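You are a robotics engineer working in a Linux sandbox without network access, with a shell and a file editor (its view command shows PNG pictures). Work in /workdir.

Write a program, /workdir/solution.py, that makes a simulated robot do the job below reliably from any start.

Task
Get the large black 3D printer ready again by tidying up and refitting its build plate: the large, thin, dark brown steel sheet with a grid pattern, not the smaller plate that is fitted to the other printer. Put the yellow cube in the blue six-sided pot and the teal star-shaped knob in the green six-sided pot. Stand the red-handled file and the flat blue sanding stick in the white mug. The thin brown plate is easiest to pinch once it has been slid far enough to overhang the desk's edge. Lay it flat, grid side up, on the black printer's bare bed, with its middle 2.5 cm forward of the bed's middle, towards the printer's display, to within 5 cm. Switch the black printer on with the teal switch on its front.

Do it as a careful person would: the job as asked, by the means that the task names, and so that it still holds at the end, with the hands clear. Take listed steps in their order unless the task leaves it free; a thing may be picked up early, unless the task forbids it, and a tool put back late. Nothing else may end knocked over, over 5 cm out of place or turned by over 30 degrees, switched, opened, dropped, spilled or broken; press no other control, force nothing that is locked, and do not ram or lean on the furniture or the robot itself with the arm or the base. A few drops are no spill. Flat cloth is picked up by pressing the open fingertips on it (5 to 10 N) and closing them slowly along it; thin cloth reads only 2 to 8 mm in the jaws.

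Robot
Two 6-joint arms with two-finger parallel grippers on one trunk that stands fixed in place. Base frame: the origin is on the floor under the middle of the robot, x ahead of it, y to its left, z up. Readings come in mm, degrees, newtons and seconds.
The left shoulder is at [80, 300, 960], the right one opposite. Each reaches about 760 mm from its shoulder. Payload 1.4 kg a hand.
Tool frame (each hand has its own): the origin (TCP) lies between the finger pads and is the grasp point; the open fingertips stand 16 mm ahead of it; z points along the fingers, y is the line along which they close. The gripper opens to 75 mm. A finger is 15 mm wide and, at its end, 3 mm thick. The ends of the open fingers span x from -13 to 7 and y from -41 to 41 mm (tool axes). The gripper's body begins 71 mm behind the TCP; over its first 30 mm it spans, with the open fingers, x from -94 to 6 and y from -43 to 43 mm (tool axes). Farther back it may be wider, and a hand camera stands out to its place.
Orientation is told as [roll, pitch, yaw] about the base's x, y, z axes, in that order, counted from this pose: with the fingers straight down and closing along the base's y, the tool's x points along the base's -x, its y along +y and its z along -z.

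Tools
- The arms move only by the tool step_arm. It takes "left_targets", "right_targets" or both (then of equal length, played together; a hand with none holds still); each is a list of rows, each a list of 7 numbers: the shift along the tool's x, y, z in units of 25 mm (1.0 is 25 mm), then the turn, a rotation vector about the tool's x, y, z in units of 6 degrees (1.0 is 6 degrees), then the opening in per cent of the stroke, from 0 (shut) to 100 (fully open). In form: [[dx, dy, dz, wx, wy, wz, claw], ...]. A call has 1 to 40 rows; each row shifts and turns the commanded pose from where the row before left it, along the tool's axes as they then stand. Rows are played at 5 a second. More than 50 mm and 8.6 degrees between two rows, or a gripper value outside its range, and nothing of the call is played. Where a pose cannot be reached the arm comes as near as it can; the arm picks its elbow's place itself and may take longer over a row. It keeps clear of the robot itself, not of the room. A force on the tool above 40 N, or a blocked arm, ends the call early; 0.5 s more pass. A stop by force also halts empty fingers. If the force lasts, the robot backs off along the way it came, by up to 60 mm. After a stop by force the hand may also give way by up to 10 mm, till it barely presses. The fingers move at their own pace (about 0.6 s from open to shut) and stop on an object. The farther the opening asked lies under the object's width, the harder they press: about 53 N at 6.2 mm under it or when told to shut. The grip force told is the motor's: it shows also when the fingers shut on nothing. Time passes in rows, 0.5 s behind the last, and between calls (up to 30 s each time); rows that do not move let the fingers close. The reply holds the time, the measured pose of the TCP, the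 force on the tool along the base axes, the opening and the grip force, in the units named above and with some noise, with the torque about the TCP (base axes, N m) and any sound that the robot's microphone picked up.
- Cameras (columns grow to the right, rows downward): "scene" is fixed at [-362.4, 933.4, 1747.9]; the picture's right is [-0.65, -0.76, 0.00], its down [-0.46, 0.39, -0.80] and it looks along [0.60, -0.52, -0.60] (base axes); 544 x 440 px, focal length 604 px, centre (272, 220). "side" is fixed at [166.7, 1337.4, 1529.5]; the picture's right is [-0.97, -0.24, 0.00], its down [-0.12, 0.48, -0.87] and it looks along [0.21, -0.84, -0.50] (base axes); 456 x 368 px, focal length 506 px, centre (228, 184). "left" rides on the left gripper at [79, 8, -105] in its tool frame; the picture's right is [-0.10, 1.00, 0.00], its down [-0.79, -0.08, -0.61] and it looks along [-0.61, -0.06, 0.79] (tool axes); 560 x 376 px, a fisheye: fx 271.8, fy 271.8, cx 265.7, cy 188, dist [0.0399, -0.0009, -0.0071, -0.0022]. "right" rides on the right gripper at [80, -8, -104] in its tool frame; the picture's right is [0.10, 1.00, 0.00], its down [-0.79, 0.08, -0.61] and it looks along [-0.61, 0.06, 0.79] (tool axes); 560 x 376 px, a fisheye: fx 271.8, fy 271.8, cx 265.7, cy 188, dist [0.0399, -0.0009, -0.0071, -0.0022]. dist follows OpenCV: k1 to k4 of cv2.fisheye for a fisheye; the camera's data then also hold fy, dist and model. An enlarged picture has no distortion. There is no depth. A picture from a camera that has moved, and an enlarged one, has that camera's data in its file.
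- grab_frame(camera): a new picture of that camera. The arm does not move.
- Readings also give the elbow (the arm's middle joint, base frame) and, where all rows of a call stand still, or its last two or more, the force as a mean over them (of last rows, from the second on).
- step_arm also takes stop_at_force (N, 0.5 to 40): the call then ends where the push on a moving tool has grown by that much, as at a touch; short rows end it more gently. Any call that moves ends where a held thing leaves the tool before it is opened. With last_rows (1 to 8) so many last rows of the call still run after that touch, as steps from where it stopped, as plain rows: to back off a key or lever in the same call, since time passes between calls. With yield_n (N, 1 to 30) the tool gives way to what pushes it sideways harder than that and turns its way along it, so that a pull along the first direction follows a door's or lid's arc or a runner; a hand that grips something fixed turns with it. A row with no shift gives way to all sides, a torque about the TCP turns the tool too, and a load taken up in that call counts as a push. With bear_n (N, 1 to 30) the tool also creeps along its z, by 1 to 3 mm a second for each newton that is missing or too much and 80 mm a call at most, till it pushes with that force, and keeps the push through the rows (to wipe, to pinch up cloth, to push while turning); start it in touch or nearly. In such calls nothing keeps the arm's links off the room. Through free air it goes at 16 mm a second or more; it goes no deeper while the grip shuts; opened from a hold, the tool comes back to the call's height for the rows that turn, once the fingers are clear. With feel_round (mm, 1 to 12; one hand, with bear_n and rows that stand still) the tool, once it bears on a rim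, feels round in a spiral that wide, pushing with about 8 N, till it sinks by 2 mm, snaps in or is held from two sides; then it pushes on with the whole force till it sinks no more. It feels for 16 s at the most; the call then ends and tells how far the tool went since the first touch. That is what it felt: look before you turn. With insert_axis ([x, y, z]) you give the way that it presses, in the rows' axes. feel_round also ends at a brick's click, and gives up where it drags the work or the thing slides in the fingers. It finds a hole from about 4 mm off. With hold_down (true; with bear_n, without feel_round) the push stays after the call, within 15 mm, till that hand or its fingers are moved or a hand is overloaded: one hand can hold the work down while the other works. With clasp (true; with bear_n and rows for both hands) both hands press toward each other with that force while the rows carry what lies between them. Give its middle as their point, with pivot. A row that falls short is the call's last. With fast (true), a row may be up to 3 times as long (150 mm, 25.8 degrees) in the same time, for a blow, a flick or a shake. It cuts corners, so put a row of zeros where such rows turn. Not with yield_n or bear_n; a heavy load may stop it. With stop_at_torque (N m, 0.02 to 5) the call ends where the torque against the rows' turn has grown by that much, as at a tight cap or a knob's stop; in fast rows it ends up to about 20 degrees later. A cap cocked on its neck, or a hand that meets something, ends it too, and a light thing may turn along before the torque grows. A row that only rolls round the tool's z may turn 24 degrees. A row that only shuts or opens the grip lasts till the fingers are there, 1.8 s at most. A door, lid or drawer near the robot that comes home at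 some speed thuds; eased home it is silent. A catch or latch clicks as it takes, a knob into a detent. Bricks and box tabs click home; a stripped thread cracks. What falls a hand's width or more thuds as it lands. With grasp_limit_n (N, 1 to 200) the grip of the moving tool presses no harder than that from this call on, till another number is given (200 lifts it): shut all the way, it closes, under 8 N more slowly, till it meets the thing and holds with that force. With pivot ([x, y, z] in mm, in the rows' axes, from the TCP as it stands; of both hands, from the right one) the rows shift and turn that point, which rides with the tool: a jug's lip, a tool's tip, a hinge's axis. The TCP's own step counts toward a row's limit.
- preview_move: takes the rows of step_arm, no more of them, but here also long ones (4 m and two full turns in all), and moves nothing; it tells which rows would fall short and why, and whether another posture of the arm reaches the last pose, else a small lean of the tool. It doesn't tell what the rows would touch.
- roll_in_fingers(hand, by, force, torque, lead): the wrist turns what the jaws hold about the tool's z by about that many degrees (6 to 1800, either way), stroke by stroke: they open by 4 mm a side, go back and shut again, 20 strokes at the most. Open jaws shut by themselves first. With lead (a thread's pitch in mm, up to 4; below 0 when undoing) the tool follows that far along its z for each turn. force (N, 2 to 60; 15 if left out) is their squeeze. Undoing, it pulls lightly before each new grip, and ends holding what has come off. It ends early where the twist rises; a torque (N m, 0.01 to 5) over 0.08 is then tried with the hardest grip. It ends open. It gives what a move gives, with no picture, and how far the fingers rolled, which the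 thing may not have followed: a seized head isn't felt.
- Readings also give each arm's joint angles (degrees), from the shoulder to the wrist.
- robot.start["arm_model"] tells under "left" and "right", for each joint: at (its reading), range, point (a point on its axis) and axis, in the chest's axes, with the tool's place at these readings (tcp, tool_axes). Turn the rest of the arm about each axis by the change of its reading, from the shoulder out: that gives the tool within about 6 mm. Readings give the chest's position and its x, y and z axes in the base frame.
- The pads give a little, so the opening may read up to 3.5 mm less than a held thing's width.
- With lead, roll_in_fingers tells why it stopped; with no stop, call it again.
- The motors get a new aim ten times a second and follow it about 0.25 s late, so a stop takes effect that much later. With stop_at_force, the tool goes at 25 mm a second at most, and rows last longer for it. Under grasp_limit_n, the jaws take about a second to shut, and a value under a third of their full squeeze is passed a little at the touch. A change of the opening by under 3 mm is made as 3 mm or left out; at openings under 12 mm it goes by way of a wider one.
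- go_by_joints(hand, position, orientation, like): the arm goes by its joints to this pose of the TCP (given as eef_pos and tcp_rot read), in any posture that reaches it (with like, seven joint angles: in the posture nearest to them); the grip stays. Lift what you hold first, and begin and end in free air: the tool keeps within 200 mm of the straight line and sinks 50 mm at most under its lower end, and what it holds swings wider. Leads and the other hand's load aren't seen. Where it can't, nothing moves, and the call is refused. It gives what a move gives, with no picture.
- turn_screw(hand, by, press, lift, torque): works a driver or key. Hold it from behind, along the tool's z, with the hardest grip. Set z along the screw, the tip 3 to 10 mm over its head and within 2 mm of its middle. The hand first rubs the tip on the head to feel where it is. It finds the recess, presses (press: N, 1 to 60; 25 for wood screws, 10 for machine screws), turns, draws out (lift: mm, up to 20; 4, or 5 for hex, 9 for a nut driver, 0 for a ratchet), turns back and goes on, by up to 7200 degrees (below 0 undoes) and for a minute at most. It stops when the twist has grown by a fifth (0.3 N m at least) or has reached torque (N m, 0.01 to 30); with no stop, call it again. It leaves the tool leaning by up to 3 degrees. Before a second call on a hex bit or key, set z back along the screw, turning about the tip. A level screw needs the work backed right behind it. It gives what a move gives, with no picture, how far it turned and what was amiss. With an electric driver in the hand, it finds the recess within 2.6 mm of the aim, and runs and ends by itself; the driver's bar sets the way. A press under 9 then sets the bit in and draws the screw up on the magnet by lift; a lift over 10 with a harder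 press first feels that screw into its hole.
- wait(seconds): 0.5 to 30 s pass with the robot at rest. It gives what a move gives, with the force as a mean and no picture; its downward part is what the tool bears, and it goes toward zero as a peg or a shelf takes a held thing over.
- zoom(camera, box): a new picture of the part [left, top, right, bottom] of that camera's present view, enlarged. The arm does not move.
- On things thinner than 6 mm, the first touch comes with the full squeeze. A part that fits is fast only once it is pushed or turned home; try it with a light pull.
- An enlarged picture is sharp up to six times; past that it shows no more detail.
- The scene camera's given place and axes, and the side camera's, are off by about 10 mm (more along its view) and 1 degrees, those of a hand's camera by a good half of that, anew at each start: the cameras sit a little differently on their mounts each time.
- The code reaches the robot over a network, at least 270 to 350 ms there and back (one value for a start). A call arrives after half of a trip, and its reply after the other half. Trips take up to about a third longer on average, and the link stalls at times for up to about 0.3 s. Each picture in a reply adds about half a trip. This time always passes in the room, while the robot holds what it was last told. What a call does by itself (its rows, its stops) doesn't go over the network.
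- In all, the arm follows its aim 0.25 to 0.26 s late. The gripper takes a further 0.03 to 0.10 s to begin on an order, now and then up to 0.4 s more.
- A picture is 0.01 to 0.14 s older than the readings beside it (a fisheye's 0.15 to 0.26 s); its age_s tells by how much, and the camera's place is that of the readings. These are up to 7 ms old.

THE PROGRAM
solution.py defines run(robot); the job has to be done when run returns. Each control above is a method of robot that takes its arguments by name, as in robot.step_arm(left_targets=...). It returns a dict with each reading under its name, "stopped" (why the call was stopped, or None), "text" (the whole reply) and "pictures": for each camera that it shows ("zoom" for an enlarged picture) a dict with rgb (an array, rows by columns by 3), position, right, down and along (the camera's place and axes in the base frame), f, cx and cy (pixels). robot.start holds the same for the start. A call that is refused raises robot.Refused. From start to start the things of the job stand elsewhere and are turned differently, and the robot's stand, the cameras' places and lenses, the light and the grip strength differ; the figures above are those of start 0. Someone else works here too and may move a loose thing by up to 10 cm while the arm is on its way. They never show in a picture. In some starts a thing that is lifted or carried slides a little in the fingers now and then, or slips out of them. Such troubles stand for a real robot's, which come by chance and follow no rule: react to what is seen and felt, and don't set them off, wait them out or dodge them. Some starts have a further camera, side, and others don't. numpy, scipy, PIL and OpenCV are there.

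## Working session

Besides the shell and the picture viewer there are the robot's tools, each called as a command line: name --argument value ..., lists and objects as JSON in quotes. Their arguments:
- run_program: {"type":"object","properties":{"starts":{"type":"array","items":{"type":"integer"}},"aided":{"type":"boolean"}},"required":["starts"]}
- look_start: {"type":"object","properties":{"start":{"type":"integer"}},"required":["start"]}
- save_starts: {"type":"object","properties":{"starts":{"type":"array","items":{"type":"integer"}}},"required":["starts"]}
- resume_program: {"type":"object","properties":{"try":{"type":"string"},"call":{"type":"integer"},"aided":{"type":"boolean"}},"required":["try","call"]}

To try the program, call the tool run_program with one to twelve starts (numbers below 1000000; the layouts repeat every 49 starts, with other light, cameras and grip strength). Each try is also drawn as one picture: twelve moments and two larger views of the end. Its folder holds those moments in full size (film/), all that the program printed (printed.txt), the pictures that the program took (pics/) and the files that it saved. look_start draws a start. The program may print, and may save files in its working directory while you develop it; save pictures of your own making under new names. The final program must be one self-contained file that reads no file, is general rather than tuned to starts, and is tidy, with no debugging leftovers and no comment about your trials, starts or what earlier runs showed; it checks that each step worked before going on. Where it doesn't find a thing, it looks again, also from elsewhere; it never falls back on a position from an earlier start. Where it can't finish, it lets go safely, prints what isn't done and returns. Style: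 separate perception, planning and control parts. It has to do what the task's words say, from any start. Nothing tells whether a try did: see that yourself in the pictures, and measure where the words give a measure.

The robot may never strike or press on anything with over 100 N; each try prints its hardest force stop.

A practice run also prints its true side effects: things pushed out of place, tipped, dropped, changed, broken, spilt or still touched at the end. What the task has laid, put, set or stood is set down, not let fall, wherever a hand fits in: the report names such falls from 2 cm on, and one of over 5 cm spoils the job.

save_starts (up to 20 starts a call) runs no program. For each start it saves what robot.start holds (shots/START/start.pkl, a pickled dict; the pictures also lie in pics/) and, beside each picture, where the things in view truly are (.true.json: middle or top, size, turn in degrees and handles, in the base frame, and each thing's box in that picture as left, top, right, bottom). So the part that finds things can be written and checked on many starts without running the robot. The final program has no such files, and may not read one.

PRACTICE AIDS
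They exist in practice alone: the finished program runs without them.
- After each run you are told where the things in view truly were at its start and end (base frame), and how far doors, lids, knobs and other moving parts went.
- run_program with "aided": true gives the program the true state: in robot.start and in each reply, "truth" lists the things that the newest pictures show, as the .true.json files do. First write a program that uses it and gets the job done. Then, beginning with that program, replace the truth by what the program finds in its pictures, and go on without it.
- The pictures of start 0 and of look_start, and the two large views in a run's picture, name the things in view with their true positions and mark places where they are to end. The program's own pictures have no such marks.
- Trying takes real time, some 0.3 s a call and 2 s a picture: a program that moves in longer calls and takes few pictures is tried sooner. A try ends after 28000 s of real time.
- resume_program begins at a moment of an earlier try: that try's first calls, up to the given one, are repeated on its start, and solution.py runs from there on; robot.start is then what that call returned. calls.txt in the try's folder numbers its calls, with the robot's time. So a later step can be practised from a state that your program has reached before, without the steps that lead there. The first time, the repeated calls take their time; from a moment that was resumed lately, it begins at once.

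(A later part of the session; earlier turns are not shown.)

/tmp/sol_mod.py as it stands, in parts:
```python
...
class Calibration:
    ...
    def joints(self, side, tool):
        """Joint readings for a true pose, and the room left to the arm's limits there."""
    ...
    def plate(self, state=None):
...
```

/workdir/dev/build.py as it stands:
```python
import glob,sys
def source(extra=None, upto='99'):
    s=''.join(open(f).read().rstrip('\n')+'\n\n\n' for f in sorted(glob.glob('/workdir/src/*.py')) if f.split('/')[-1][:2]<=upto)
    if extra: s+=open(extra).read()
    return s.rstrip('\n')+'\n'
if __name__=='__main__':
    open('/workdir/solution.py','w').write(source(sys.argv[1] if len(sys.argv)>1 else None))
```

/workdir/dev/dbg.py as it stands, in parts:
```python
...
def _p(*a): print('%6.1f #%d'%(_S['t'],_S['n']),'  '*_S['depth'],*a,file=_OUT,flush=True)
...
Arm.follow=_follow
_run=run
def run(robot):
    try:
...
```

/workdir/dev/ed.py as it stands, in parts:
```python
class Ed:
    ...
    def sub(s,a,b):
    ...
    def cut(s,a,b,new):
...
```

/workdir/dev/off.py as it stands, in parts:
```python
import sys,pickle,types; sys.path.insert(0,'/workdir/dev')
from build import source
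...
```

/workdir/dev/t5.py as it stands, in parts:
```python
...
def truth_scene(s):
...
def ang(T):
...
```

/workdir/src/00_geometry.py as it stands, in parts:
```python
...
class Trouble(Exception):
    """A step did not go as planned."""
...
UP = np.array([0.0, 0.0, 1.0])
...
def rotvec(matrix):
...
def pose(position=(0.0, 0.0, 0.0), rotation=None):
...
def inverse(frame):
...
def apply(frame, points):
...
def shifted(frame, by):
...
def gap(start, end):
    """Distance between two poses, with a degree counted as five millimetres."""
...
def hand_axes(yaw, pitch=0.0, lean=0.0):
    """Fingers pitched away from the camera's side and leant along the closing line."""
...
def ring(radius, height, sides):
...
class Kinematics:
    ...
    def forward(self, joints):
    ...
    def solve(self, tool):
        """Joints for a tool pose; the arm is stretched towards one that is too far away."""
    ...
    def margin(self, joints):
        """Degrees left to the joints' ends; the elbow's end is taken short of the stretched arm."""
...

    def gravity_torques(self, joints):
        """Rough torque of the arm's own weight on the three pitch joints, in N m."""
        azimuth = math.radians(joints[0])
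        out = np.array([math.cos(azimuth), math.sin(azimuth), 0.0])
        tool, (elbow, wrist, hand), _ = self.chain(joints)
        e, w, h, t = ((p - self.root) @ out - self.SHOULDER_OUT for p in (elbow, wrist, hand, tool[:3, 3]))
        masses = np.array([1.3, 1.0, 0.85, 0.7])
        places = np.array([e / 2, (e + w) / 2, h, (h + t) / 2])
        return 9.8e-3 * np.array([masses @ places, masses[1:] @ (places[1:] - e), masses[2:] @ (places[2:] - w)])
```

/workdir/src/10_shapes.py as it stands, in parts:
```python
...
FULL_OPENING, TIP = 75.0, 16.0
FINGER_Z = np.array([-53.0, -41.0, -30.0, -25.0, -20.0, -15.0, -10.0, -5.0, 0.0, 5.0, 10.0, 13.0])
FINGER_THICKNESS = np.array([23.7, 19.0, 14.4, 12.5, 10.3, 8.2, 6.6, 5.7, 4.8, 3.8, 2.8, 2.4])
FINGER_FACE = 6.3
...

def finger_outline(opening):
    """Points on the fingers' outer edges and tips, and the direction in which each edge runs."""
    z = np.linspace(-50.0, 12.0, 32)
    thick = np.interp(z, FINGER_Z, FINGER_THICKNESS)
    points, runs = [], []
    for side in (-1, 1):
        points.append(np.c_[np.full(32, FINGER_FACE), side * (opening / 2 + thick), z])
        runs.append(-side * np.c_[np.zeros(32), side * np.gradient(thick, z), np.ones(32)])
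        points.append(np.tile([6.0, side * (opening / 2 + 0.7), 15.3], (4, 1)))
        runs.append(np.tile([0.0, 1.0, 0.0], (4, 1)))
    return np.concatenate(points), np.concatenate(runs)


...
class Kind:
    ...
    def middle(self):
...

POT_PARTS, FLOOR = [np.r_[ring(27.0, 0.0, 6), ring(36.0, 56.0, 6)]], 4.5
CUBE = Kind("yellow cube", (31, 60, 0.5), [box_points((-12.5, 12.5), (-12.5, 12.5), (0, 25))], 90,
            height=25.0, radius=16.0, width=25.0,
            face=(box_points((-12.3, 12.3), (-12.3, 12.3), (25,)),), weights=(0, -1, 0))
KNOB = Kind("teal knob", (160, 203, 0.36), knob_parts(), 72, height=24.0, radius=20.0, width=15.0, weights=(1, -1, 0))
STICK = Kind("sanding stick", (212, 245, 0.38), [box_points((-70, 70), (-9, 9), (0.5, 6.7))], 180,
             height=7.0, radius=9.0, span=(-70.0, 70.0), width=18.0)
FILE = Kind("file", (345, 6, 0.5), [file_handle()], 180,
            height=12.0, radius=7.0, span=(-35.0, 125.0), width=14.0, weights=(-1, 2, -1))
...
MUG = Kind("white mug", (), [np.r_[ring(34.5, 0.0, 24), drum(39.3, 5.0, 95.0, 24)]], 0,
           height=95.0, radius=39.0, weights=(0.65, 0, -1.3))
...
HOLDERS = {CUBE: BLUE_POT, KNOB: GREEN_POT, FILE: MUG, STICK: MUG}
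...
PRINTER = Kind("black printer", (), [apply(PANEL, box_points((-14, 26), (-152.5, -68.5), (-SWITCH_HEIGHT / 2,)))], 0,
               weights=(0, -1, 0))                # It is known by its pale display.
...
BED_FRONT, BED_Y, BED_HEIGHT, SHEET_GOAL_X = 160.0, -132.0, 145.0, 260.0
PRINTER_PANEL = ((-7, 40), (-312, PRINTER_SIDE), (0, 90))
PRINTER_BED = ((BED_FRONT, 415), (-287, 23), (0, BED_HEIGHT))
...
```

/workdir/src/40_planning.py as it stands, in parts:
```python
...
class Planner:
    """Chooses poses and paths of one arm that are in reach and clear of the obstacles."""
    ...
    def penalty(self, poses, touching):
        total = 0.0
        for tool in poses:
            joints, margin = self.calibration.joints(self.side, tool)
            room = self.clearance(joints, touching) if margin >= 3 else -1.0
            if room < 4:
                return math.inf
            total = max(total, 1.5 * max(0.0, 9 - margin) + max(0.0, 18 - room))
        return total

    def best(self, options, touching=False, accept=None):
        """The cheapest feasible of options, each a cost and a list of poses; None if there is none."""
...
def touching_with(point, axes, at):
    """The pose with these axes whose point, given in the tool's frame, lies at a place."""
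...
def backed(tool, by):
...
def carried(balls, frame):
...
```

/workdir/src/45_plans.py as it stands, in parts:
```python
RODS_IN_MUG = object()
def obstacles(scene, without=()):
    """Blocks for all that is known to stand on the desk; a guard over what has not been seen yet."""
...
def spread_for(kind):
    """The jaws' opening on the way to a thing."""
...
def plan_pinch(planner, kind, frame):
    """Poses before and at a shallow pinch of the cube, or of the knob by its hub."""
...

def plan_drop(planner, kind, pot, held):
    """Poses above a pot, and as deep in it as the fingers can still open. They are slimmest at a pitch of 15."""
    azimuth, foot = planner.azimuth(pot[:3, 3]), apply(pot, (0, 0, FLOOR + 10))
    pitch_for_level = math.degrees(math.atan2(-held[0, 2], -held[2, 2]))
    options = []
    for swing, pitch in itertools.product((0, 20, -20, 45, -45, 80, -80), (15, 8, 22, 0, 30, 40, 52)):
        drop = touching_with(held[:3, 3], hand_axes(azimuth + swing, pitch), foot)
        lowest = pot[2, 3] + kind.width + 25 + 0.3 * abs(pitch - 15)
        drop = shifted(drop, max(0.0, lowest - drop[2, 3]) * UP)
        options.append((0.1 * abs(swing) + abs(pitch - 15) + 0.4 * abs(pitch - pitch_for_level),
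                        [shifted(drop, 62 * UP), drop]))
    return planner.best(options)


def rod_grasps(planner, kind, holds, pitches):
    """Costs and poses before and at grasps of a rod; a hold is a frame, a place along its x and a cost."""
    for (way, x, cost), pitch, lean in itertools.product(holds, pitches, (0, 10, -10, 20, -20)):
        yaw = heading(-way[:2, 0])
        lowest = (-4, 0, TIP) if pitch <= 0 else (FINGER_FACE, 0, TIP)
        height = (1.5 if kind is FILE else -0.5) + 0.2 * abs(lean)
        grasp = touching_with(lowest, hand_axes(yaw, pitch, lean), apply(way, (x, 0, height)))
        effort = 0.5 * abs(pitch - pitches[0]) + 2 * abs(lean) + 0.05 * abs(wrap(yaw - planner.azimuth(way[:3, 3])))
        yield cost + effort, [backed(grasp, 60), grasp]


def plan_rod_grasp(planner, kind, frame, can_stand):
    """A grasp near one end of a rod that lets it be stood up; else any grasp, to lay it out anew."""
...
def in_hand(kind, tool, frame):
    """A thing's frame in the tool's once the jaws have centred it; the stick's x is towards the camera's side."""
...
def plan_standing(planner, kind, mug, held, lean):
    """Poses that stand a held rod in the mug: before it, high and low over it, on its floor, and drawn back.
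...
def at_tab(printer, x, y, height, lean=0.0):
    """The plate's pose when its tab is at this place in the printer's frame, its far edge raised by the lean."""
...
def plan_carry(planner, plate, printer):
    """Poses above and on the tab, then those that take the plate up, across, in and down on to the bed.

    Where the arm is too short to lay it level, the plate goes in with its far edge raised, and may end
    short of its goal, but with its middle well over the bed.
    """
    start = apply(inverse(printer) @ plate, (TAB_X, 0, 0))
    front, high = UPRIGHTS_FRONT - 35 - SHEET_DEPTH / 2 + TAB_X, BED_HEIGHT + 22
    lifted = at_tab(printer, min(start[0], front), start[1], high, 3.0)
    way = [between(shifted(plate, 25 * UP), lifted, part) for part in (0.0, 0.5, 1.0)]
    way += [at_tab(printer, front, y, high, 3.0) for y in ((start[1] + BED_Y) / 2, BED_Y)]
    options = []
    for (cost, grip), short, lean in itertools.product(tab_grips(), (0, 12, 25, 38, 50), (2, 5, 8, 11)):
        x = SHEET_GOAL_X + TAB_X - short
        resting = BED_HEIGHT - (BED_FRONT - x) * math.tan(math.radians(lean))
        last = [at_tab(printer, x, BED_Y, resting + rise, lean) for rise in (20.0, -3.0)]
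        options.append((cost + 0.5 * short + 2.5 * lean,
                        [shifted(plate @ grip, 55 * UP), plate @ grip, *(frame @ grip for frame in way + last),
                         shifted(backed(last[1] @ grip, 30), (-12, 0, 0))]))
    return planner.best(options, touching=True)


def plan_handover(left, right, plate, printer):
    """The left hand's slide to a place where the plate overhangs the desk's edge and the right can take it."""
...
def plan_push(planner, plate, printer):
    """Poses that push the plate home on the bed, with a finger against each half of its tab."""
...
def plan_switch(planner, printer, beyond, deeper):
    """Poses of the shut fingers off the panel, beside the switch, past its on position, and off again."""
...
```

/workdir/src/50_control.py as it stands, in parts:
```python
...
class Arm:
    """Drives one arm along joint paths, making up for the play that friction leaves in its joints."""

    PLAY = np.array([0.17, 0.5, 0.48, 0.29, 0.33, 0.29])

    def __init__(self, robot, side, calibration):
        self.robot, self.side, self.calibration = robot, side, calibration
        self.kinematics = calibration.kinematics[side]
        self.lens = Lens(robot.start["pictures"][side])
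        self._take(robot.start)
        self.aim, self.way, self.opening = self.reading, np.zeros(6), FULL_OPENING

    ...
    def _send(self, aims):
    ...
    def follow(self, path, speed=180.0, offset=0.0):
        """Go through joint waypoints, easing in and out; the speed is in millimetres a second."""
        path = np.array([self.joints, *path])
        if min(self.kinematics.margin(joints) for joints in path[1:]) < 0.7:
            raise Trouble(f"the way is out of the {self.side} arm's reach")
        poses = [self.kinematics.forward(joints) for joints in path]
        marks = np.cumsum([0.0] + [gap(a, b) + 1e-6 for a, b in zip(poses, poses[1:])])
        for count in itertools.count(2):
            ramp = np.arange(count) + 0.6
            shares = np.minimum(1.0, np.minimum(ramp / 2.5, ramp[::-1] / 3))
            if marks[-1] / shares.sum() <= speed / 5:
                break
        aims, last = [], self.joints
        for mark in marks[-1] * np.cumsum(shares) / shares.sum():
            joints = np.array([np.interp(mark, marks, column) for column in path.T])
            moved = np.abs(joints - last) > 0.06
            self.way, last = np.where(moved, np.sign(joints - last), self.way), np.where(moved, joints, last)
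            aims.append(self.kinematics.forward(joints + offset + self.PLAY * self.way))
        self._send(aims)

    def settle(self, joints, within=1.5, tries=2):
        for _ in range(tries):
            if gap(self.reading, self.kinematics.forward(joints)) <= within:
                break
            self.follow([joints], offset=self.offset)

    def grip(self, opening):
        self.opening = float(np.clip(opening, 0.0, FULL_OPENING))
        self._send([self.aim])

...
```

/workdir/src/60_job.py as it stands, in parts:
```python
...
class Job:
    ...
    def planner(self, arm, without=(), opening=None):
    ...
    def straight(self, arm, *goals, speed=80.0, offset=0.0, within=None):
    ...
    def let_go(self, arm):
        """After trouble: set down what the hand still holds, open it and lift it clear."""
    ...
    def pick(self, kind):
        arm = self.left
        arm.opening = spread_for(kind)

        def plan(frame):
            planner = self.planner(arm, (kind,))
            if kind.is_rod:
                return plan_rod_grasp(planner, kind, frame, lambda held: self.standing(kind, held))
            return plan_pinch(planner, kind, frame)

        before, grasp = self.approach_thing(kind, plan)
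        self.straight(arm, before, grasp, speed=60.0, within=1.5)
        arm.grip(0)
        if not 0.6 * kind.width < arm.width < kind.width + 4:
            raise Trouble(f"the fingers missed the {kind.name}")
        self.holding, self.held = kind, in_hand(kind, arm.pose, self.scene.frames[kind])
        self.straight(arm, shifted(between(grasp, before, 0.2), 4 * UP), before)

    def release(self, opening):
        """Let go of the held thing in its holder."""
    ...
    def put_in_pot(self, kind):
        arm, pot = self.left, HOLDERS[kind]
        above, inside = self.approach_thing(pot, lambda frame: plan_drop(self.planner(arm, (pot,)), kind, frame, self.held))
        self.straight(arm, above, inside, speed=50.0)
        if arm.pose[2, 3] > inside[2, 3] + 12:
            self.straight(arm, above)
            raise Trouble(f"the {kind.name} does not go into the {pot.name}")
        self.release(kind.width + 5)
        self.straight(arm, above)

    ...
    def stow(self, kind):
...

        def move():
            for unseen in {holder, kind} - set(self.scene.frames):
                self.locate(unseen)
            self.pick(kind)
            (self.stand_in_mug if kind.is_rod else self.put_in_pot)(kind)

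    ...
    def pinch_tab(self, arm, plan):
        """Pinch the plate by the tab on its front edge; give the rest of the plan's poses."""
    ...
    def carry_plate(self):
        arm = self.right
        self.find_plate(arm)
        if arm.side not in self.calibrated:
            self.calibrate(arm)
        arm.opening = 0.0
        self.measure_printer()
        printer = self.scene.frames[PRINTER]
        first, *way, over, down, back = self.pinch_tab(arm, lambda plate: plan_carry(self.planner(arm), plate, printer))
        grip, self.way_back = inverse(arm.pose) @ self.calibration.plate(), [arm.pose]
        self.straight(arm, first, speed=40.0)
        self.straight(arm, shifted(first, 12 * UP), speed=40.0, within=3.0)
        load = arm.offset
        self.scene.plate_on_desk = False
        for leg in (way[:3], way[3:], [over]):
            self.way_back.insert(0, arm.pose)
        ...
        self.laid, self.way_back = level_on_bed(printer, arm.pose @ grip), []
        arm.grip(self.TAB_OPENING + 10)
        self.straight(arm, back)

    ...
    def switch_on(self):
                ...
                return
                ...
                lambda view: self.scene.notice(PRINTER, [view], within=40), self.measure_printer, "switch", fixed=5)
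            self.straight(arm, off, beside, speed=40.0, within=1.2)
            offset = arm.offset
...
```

```bash
cd /workdir; cat > /tmp/e.py <<'EOF'
import sys;sys.path.insert(0,'/workdir/dev')
from ed import Ed
e=Ed('src/00_geometry.py')
e.sub('''    def gravity_torques''','''    def stretch(self, joints):
        """How sharply the elbow answers a change of reach: 1 when it is square, more as it straightens."""
        return 1 / math.sin(math.radians(np.clip(joints[2] - self.ELBOW_KINK, 10.0, 90.0)))

    def gravity_torques''')
e=Ed('src/10_shapes.py')
e.sub('''def finger_outline(opening):''','''def finger_edges(opening):
    """Points along the outer front and back edges of both fingers."""
    z = np.linspace(-53.0, TIP, 24)
    thick, back = np.interp(z, FINGER_Z, FINGER_THICKNESS), np.interp(z, (-53, -30, -10, 10, TIP), (-55, -39, -27, -15, -4))
    return np.concatenate([np.c_[x, side * (opening / 2 + share * thick), z]
                           for side in (-1, 1) for x, share in ((np.full(24, FINGER_FACE), 1.0), (back, 0.4))])


def finger_outline(opening):''')
e.sub("POT_PARTS, FLOOR = [np.r_[ring(27.0, 0.0, 6), ring(36.0, 56.0, 6)]], 4.5","POT_PARTS, POT_MOUTH, FLOOR = [np.r_[ring(27.0, 0.0, 6), ring(36.0, 56.0, 6)]], 28.5, 4.5")
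e=Ed('src/40_planning.py')
e.sub('''            total = max(total, 1.5 * max(0.0, 9 - margin) + max(0.0, 18 - room))
''','''            strain = 10 * max(0.0, self.kinematics.stretch(joints) - 2.0)
            total = max(total, 1.5 * max(0.0, 9 - margin) + strain + max(0.0, 18 - room))
''')
e=Ed('src/45_plans.py')
e.cut("def plan_drop","def rod_grasps",'''def opening_in_pot(kind):
    return kind.width + 5.0


def plan_drop(planner, kind, pot, held):
    """Poses above a pot, and as deep in it as the fingers can open without touching its rim."""
    azimuth, floor = planner.azimuth(pot[:3, 3]), apply(pot, (0, 0, FLOOR))
    pitch_for_level = math.degrees(math.atan2(-held[0, 2], -held[2, 2]))
    options = []
    for swing, pitch, extra in itertools.product((0, 20, -20, 45, -45, 80, -80), range(-1, 72, 8), (0, 10)):
        down = touching_with(apply(held, kind.middle), hand_axes(azimuth + swing, pitch), floor + kind.middle[2] * UP)
        edges = apply(down, finger_edges(opening_in_pot(kind))) - pot[:3, 3]
        over_rim = edges[np.hypot(*edges[:, :2].T) > POT_MOUTH - 2.5, 2].min()
        fall = max(10.0, HOLDERS[kind].height + 2 - over_rim) + extra
        if fall < 42:
            drop = shifted(down, fall * UP)
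            options.append((0.1 * abs(swing) + 0.8 * fall + 0.3 * abs(pitch - pitch_for_level),
                            [shifted(drop, (76 - fall) * UP), drop]))
    return planner.best(options)


''')
e.sub('''        options.append((cost + 0.5 * short + 2.5 * lean,
                        [shifted(plate @ grip, 55 * UP), plate @ grip, *(frame @ grip for frame in way + last),
                         shifted(backed(last[1] @ grip, 30), (-12, 0, 0))]))
''','''        off = [at_tab(printer, x - back, BED_Y, BED_HEIGHT + rise, lean) for back, rise in ((9, 16), (24, 42))]
        options.append((cost + 0.5 * short + 2.5 * lean,
                        [shifted(plate @ grip, 55 * UP), *(frame @ grip for frame in (plate, *way, *last, *off))]))
''')
e.sub("then those that take the plate up, across, in and down on to the bed.","then up, across, in and down on to the bed, and off the tab again.")
e=Ed('src/50_control.py')
e.sub("PLAY = np.array([0.17, 0.5, 0.48, 0.29, 0.33, 0.29])","PLAY = np.array([0.23, 0.8, 0.45, 0.38, 0.35, 0.3])")
e.cut('''        """Go through joint waypoints''',"        for count in itertools.count(2)",'''        """Go through joint waypoints, easing in and out; the speed is in millimetres a second.

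        A nearly straight elbow is given extra time, as the hand then lags behind its readings.
        """
        path = np.array([self.joints, *path])
        margins = [self.kinematics.margin(joints) for joints in path]
        if min(margins[1:]) < min(0.7, margins[0] - 1.0):
            raise Trouble(f"the way is out of the {self.side} arm's reach")
        poses = [self.kinematics.forward(joints) for joints in path]
        stretching = 0.9 * speed * np.abs(np.diff([self.kinematics.stretch(joints) for joints in path]))
        marks = np.cumsum(np.r_[0.0, np.maximum([gap(*leg) for leg in zip(poses, poses[1:])], stretching + 1e-6)])
''')
e.cut("    def settle(self","    def grip(",'''    def settle(self, joints, within, tries=2):
        """Let the arm come to rest, and then take up what it is still short of these joints."""
        for attempt in range(1 + tries):
            if gap(self.reading, self.kinematics.forward(joints)) <= within:
                break
            miss = (joints - self.joints) * (attempt > 0)
            turning = miss * self.way < -0.25
            self.way = np.where(turning | (self.way == 0), np.sign(miss), self.way)
            step = miss * (miss * self.way > 0) + 1.4 * self.PLAY * self.way * turning
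            self._send([self.kinematics.forward(self.kinematics.solve(self.aim) + step)])

''')
e=Ed('src/60_job.py')
e.sub("self.release(kind.width + 5)","self.release(opening_in_pot(kind))")
e.sub("first, *way, over, down, back = self.pinch_tab(arm, lambda plate: plan_carry(self.planner(arm), plate, printer))",
      "first, *way, over, down, off, away = self.pinch_tab(arm, lambda plate: plan_carry(self.planner(arm), plate, printer))")
e.sub('''        arm.grip(self.TAB_OPENING + 10)
        self.straight(arm, back)''','''        arm.grip(self.TAB_OPENING + 10)
        self.straight(arm, off, away)''')
e.sub("self.straight(arm, before, grasp, speed=60.0, within=1.5)","self.straight(arm, before, grasp, speed=60.0, within=2.0)")
e.sub("self.straight(arm, off, beside, speed=40.0, within=1.2)","self.straight(arm, off, beside, speed=40.0, within=1.5)")
e.sub('''        def move():
''','''        def move():
            if self.holding:
                self.let_go(self.left)
''')
e=Ed('dev/dbg.py')
e.sub("_run=run\n",'''_se=Arm.settle
def _settle(s,q,*a):
    t=s.kinematics.forward(q);n=_S['n'];e=(s.reading-t)[:3,3];_se(s,q,*a);_p('settle',_S['n']-n,e,(s.reading-t)[:3,3])
Arm.settle=_settle
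_run=run
''')
EOF
python3 /tmp/e.py; cat > dev/t7.py <<'EOF'
# plan feasibility on all layouts, with arm errors drawn at random
from t5 import *
import collections
rng=np.random.default_rng(int(sys.argv[1]) if len(sys.argv)>1 else 0);ST=collections.defaultdict(list);bad=[]
MOVE=len(sys.argv)>2
for s in range(49):
  for rep in range(3):
    cal,sc=truth_scene(s);st=cal.state;st[:40]=np.r_[cal.ARM_MEAN,cal.ARM_MEAN]
    for o in (0,20): st[o+3:o+6]=np.clip(rng.normal(0,1,3)*(3,1.6,2.2),-6.5,6.5)
    P=lambda side,wo=(),**k:Planner(cal,side,obstacles(sc,wo),**k)
    def el(side,poses): return min(cal.joints(side,p)[0][2] for p in poses)
    def fail(w): bad.append((s,w,round(st[3],1),round(st[23],1)))
    for k in (CUBE,KNOB):
        g=plan_pinch(P('left',(k,),opening=spread_for(k)),k,sc.frames[k])
        h=g and in_hand(k,g[1],sc.frames[k])
        d=g and plan_drop(P('left',(k,HOLDERS[k]),opening=k.width,load=carried(k.balls,h)),k,sc.frames[HOLDERS[k]],h)
        if not d: fail(k.name+(' drop' if g else ' pick'))
        else: ST[k.name+' fall'].append(apply(d[1]@h,k.middle)[2]-k.middle[2]-744.5);ST[k.name+' tcp'].append(d[1][2,3]);ST[k.name+' elbow'].append(el('left',g+d));ST[k.name+' pitch'].append(int(ang(d[1]).split('/')[1]))
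        sc.stowed.add(k)
    for k in (FILE,STICK):
        sc.lean=None if k is FILE else rng.uniform(0,360)
        mp=Planner(cal,'left',obstacles(sc,(k,RODS_IN_MUG)),44)
        stand=lambda held:plan_standing(mp,k,sc.frames[MUG],held,sc.lean)
        g=plan_rod_grasp(P('left',(k,),opening=spread_for(k)),k,sc.frames[k],stand)
        d=g and stand(in_hand(k,g[1],sc.frames[k]))
        if not d: fail(k.name+(' stand' if g else ' pick'))
        else: ST[k.name+' elbow'].append(el('left',g+d))
        sc.stowed.add(k)
    L,R=P('left',opening=50),P('right',opening=50);pr=sc.frames[PRINTER]
    h=plan_handover(L,R,cal.plate(),pr)
    if h:
        goal=h[3]@inverse(h[1])@cal.plate();c=plan_carry(R,goal,pr);end=c[-3]@inverse(c[1])@goal;e=inverse(pr)@end
        ST['short'].append(260-e[0,3]);ST['lean'].append(-rotvec(e)[1]);ST['carry elbow'].append(el('right',c));ST['carry pitch'].append(int(ang(c[1]).split('/')[1]))
        if not plan_push(P('right',(PRINTER_BED,),opening=50),pr@pose((e[0,3],-132,145)),pr): fail('push')
    else: fail('handover')
    if not plan_switch(P('right',(PRINTER_PANEL,),opening=0),pr,8,0): fail('switch')
for k,v in ST.items(): print(k,np.percentile(v,(0,5,25,50,75,95,100)).round())
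print([tuple(x if isinstance(x,(str,int)) else float(x) for x in b) for b in bad])
EOF
python3 dev/t7.py
```

```text
yellow cube fall [14. 14. 14. 14. 14. 19. 27.]
yellow cube tcp [786. 786. 786. 786. 786. 790. 797.]
yellow cube elbow [ 37.  48.  67.  78.  94.  99. 108.]
yellow cube pitch [14. 14. 14. 14. 14. 23. 31.]
teal knob fall [10. 10. 10. 10. 10. 18. 30.]
teal knob tcp [785. 785. 785. 785. 785. 792. 800.]
teal knob elbow [ 36.  44.  54.  67.  82.  93. 101.]
teal knob pitch [22. 22. 23. 23. 23. 31. 54.]
file elbow [ 38.  44.  58.  71.  86. 103. 109.]
sanding stick elbow [ 31.  39.  52.  63.  73.  82. 100.]
short [ 0.  0.  0.  3. 15. 41. 53.]
lean [ 2.  2.  2.  5.  8. 11. 11.]
carry elbow [33. 38. 42. 45. 51. 58. 82.]
carry pitch [-22. -19.   0.   0.  12.  24.  24.]
[]
```

```bash
cd /workdir; sed -i 's/HOLDERS\[kind\].height + 2 - over_rim/HOLDERS[kind].height + 4 - over_rim/' src/45_plans.py; python3 dev/build.py dev/dbg.py; python3 -c "import solution"
```

```text
(no output)
```

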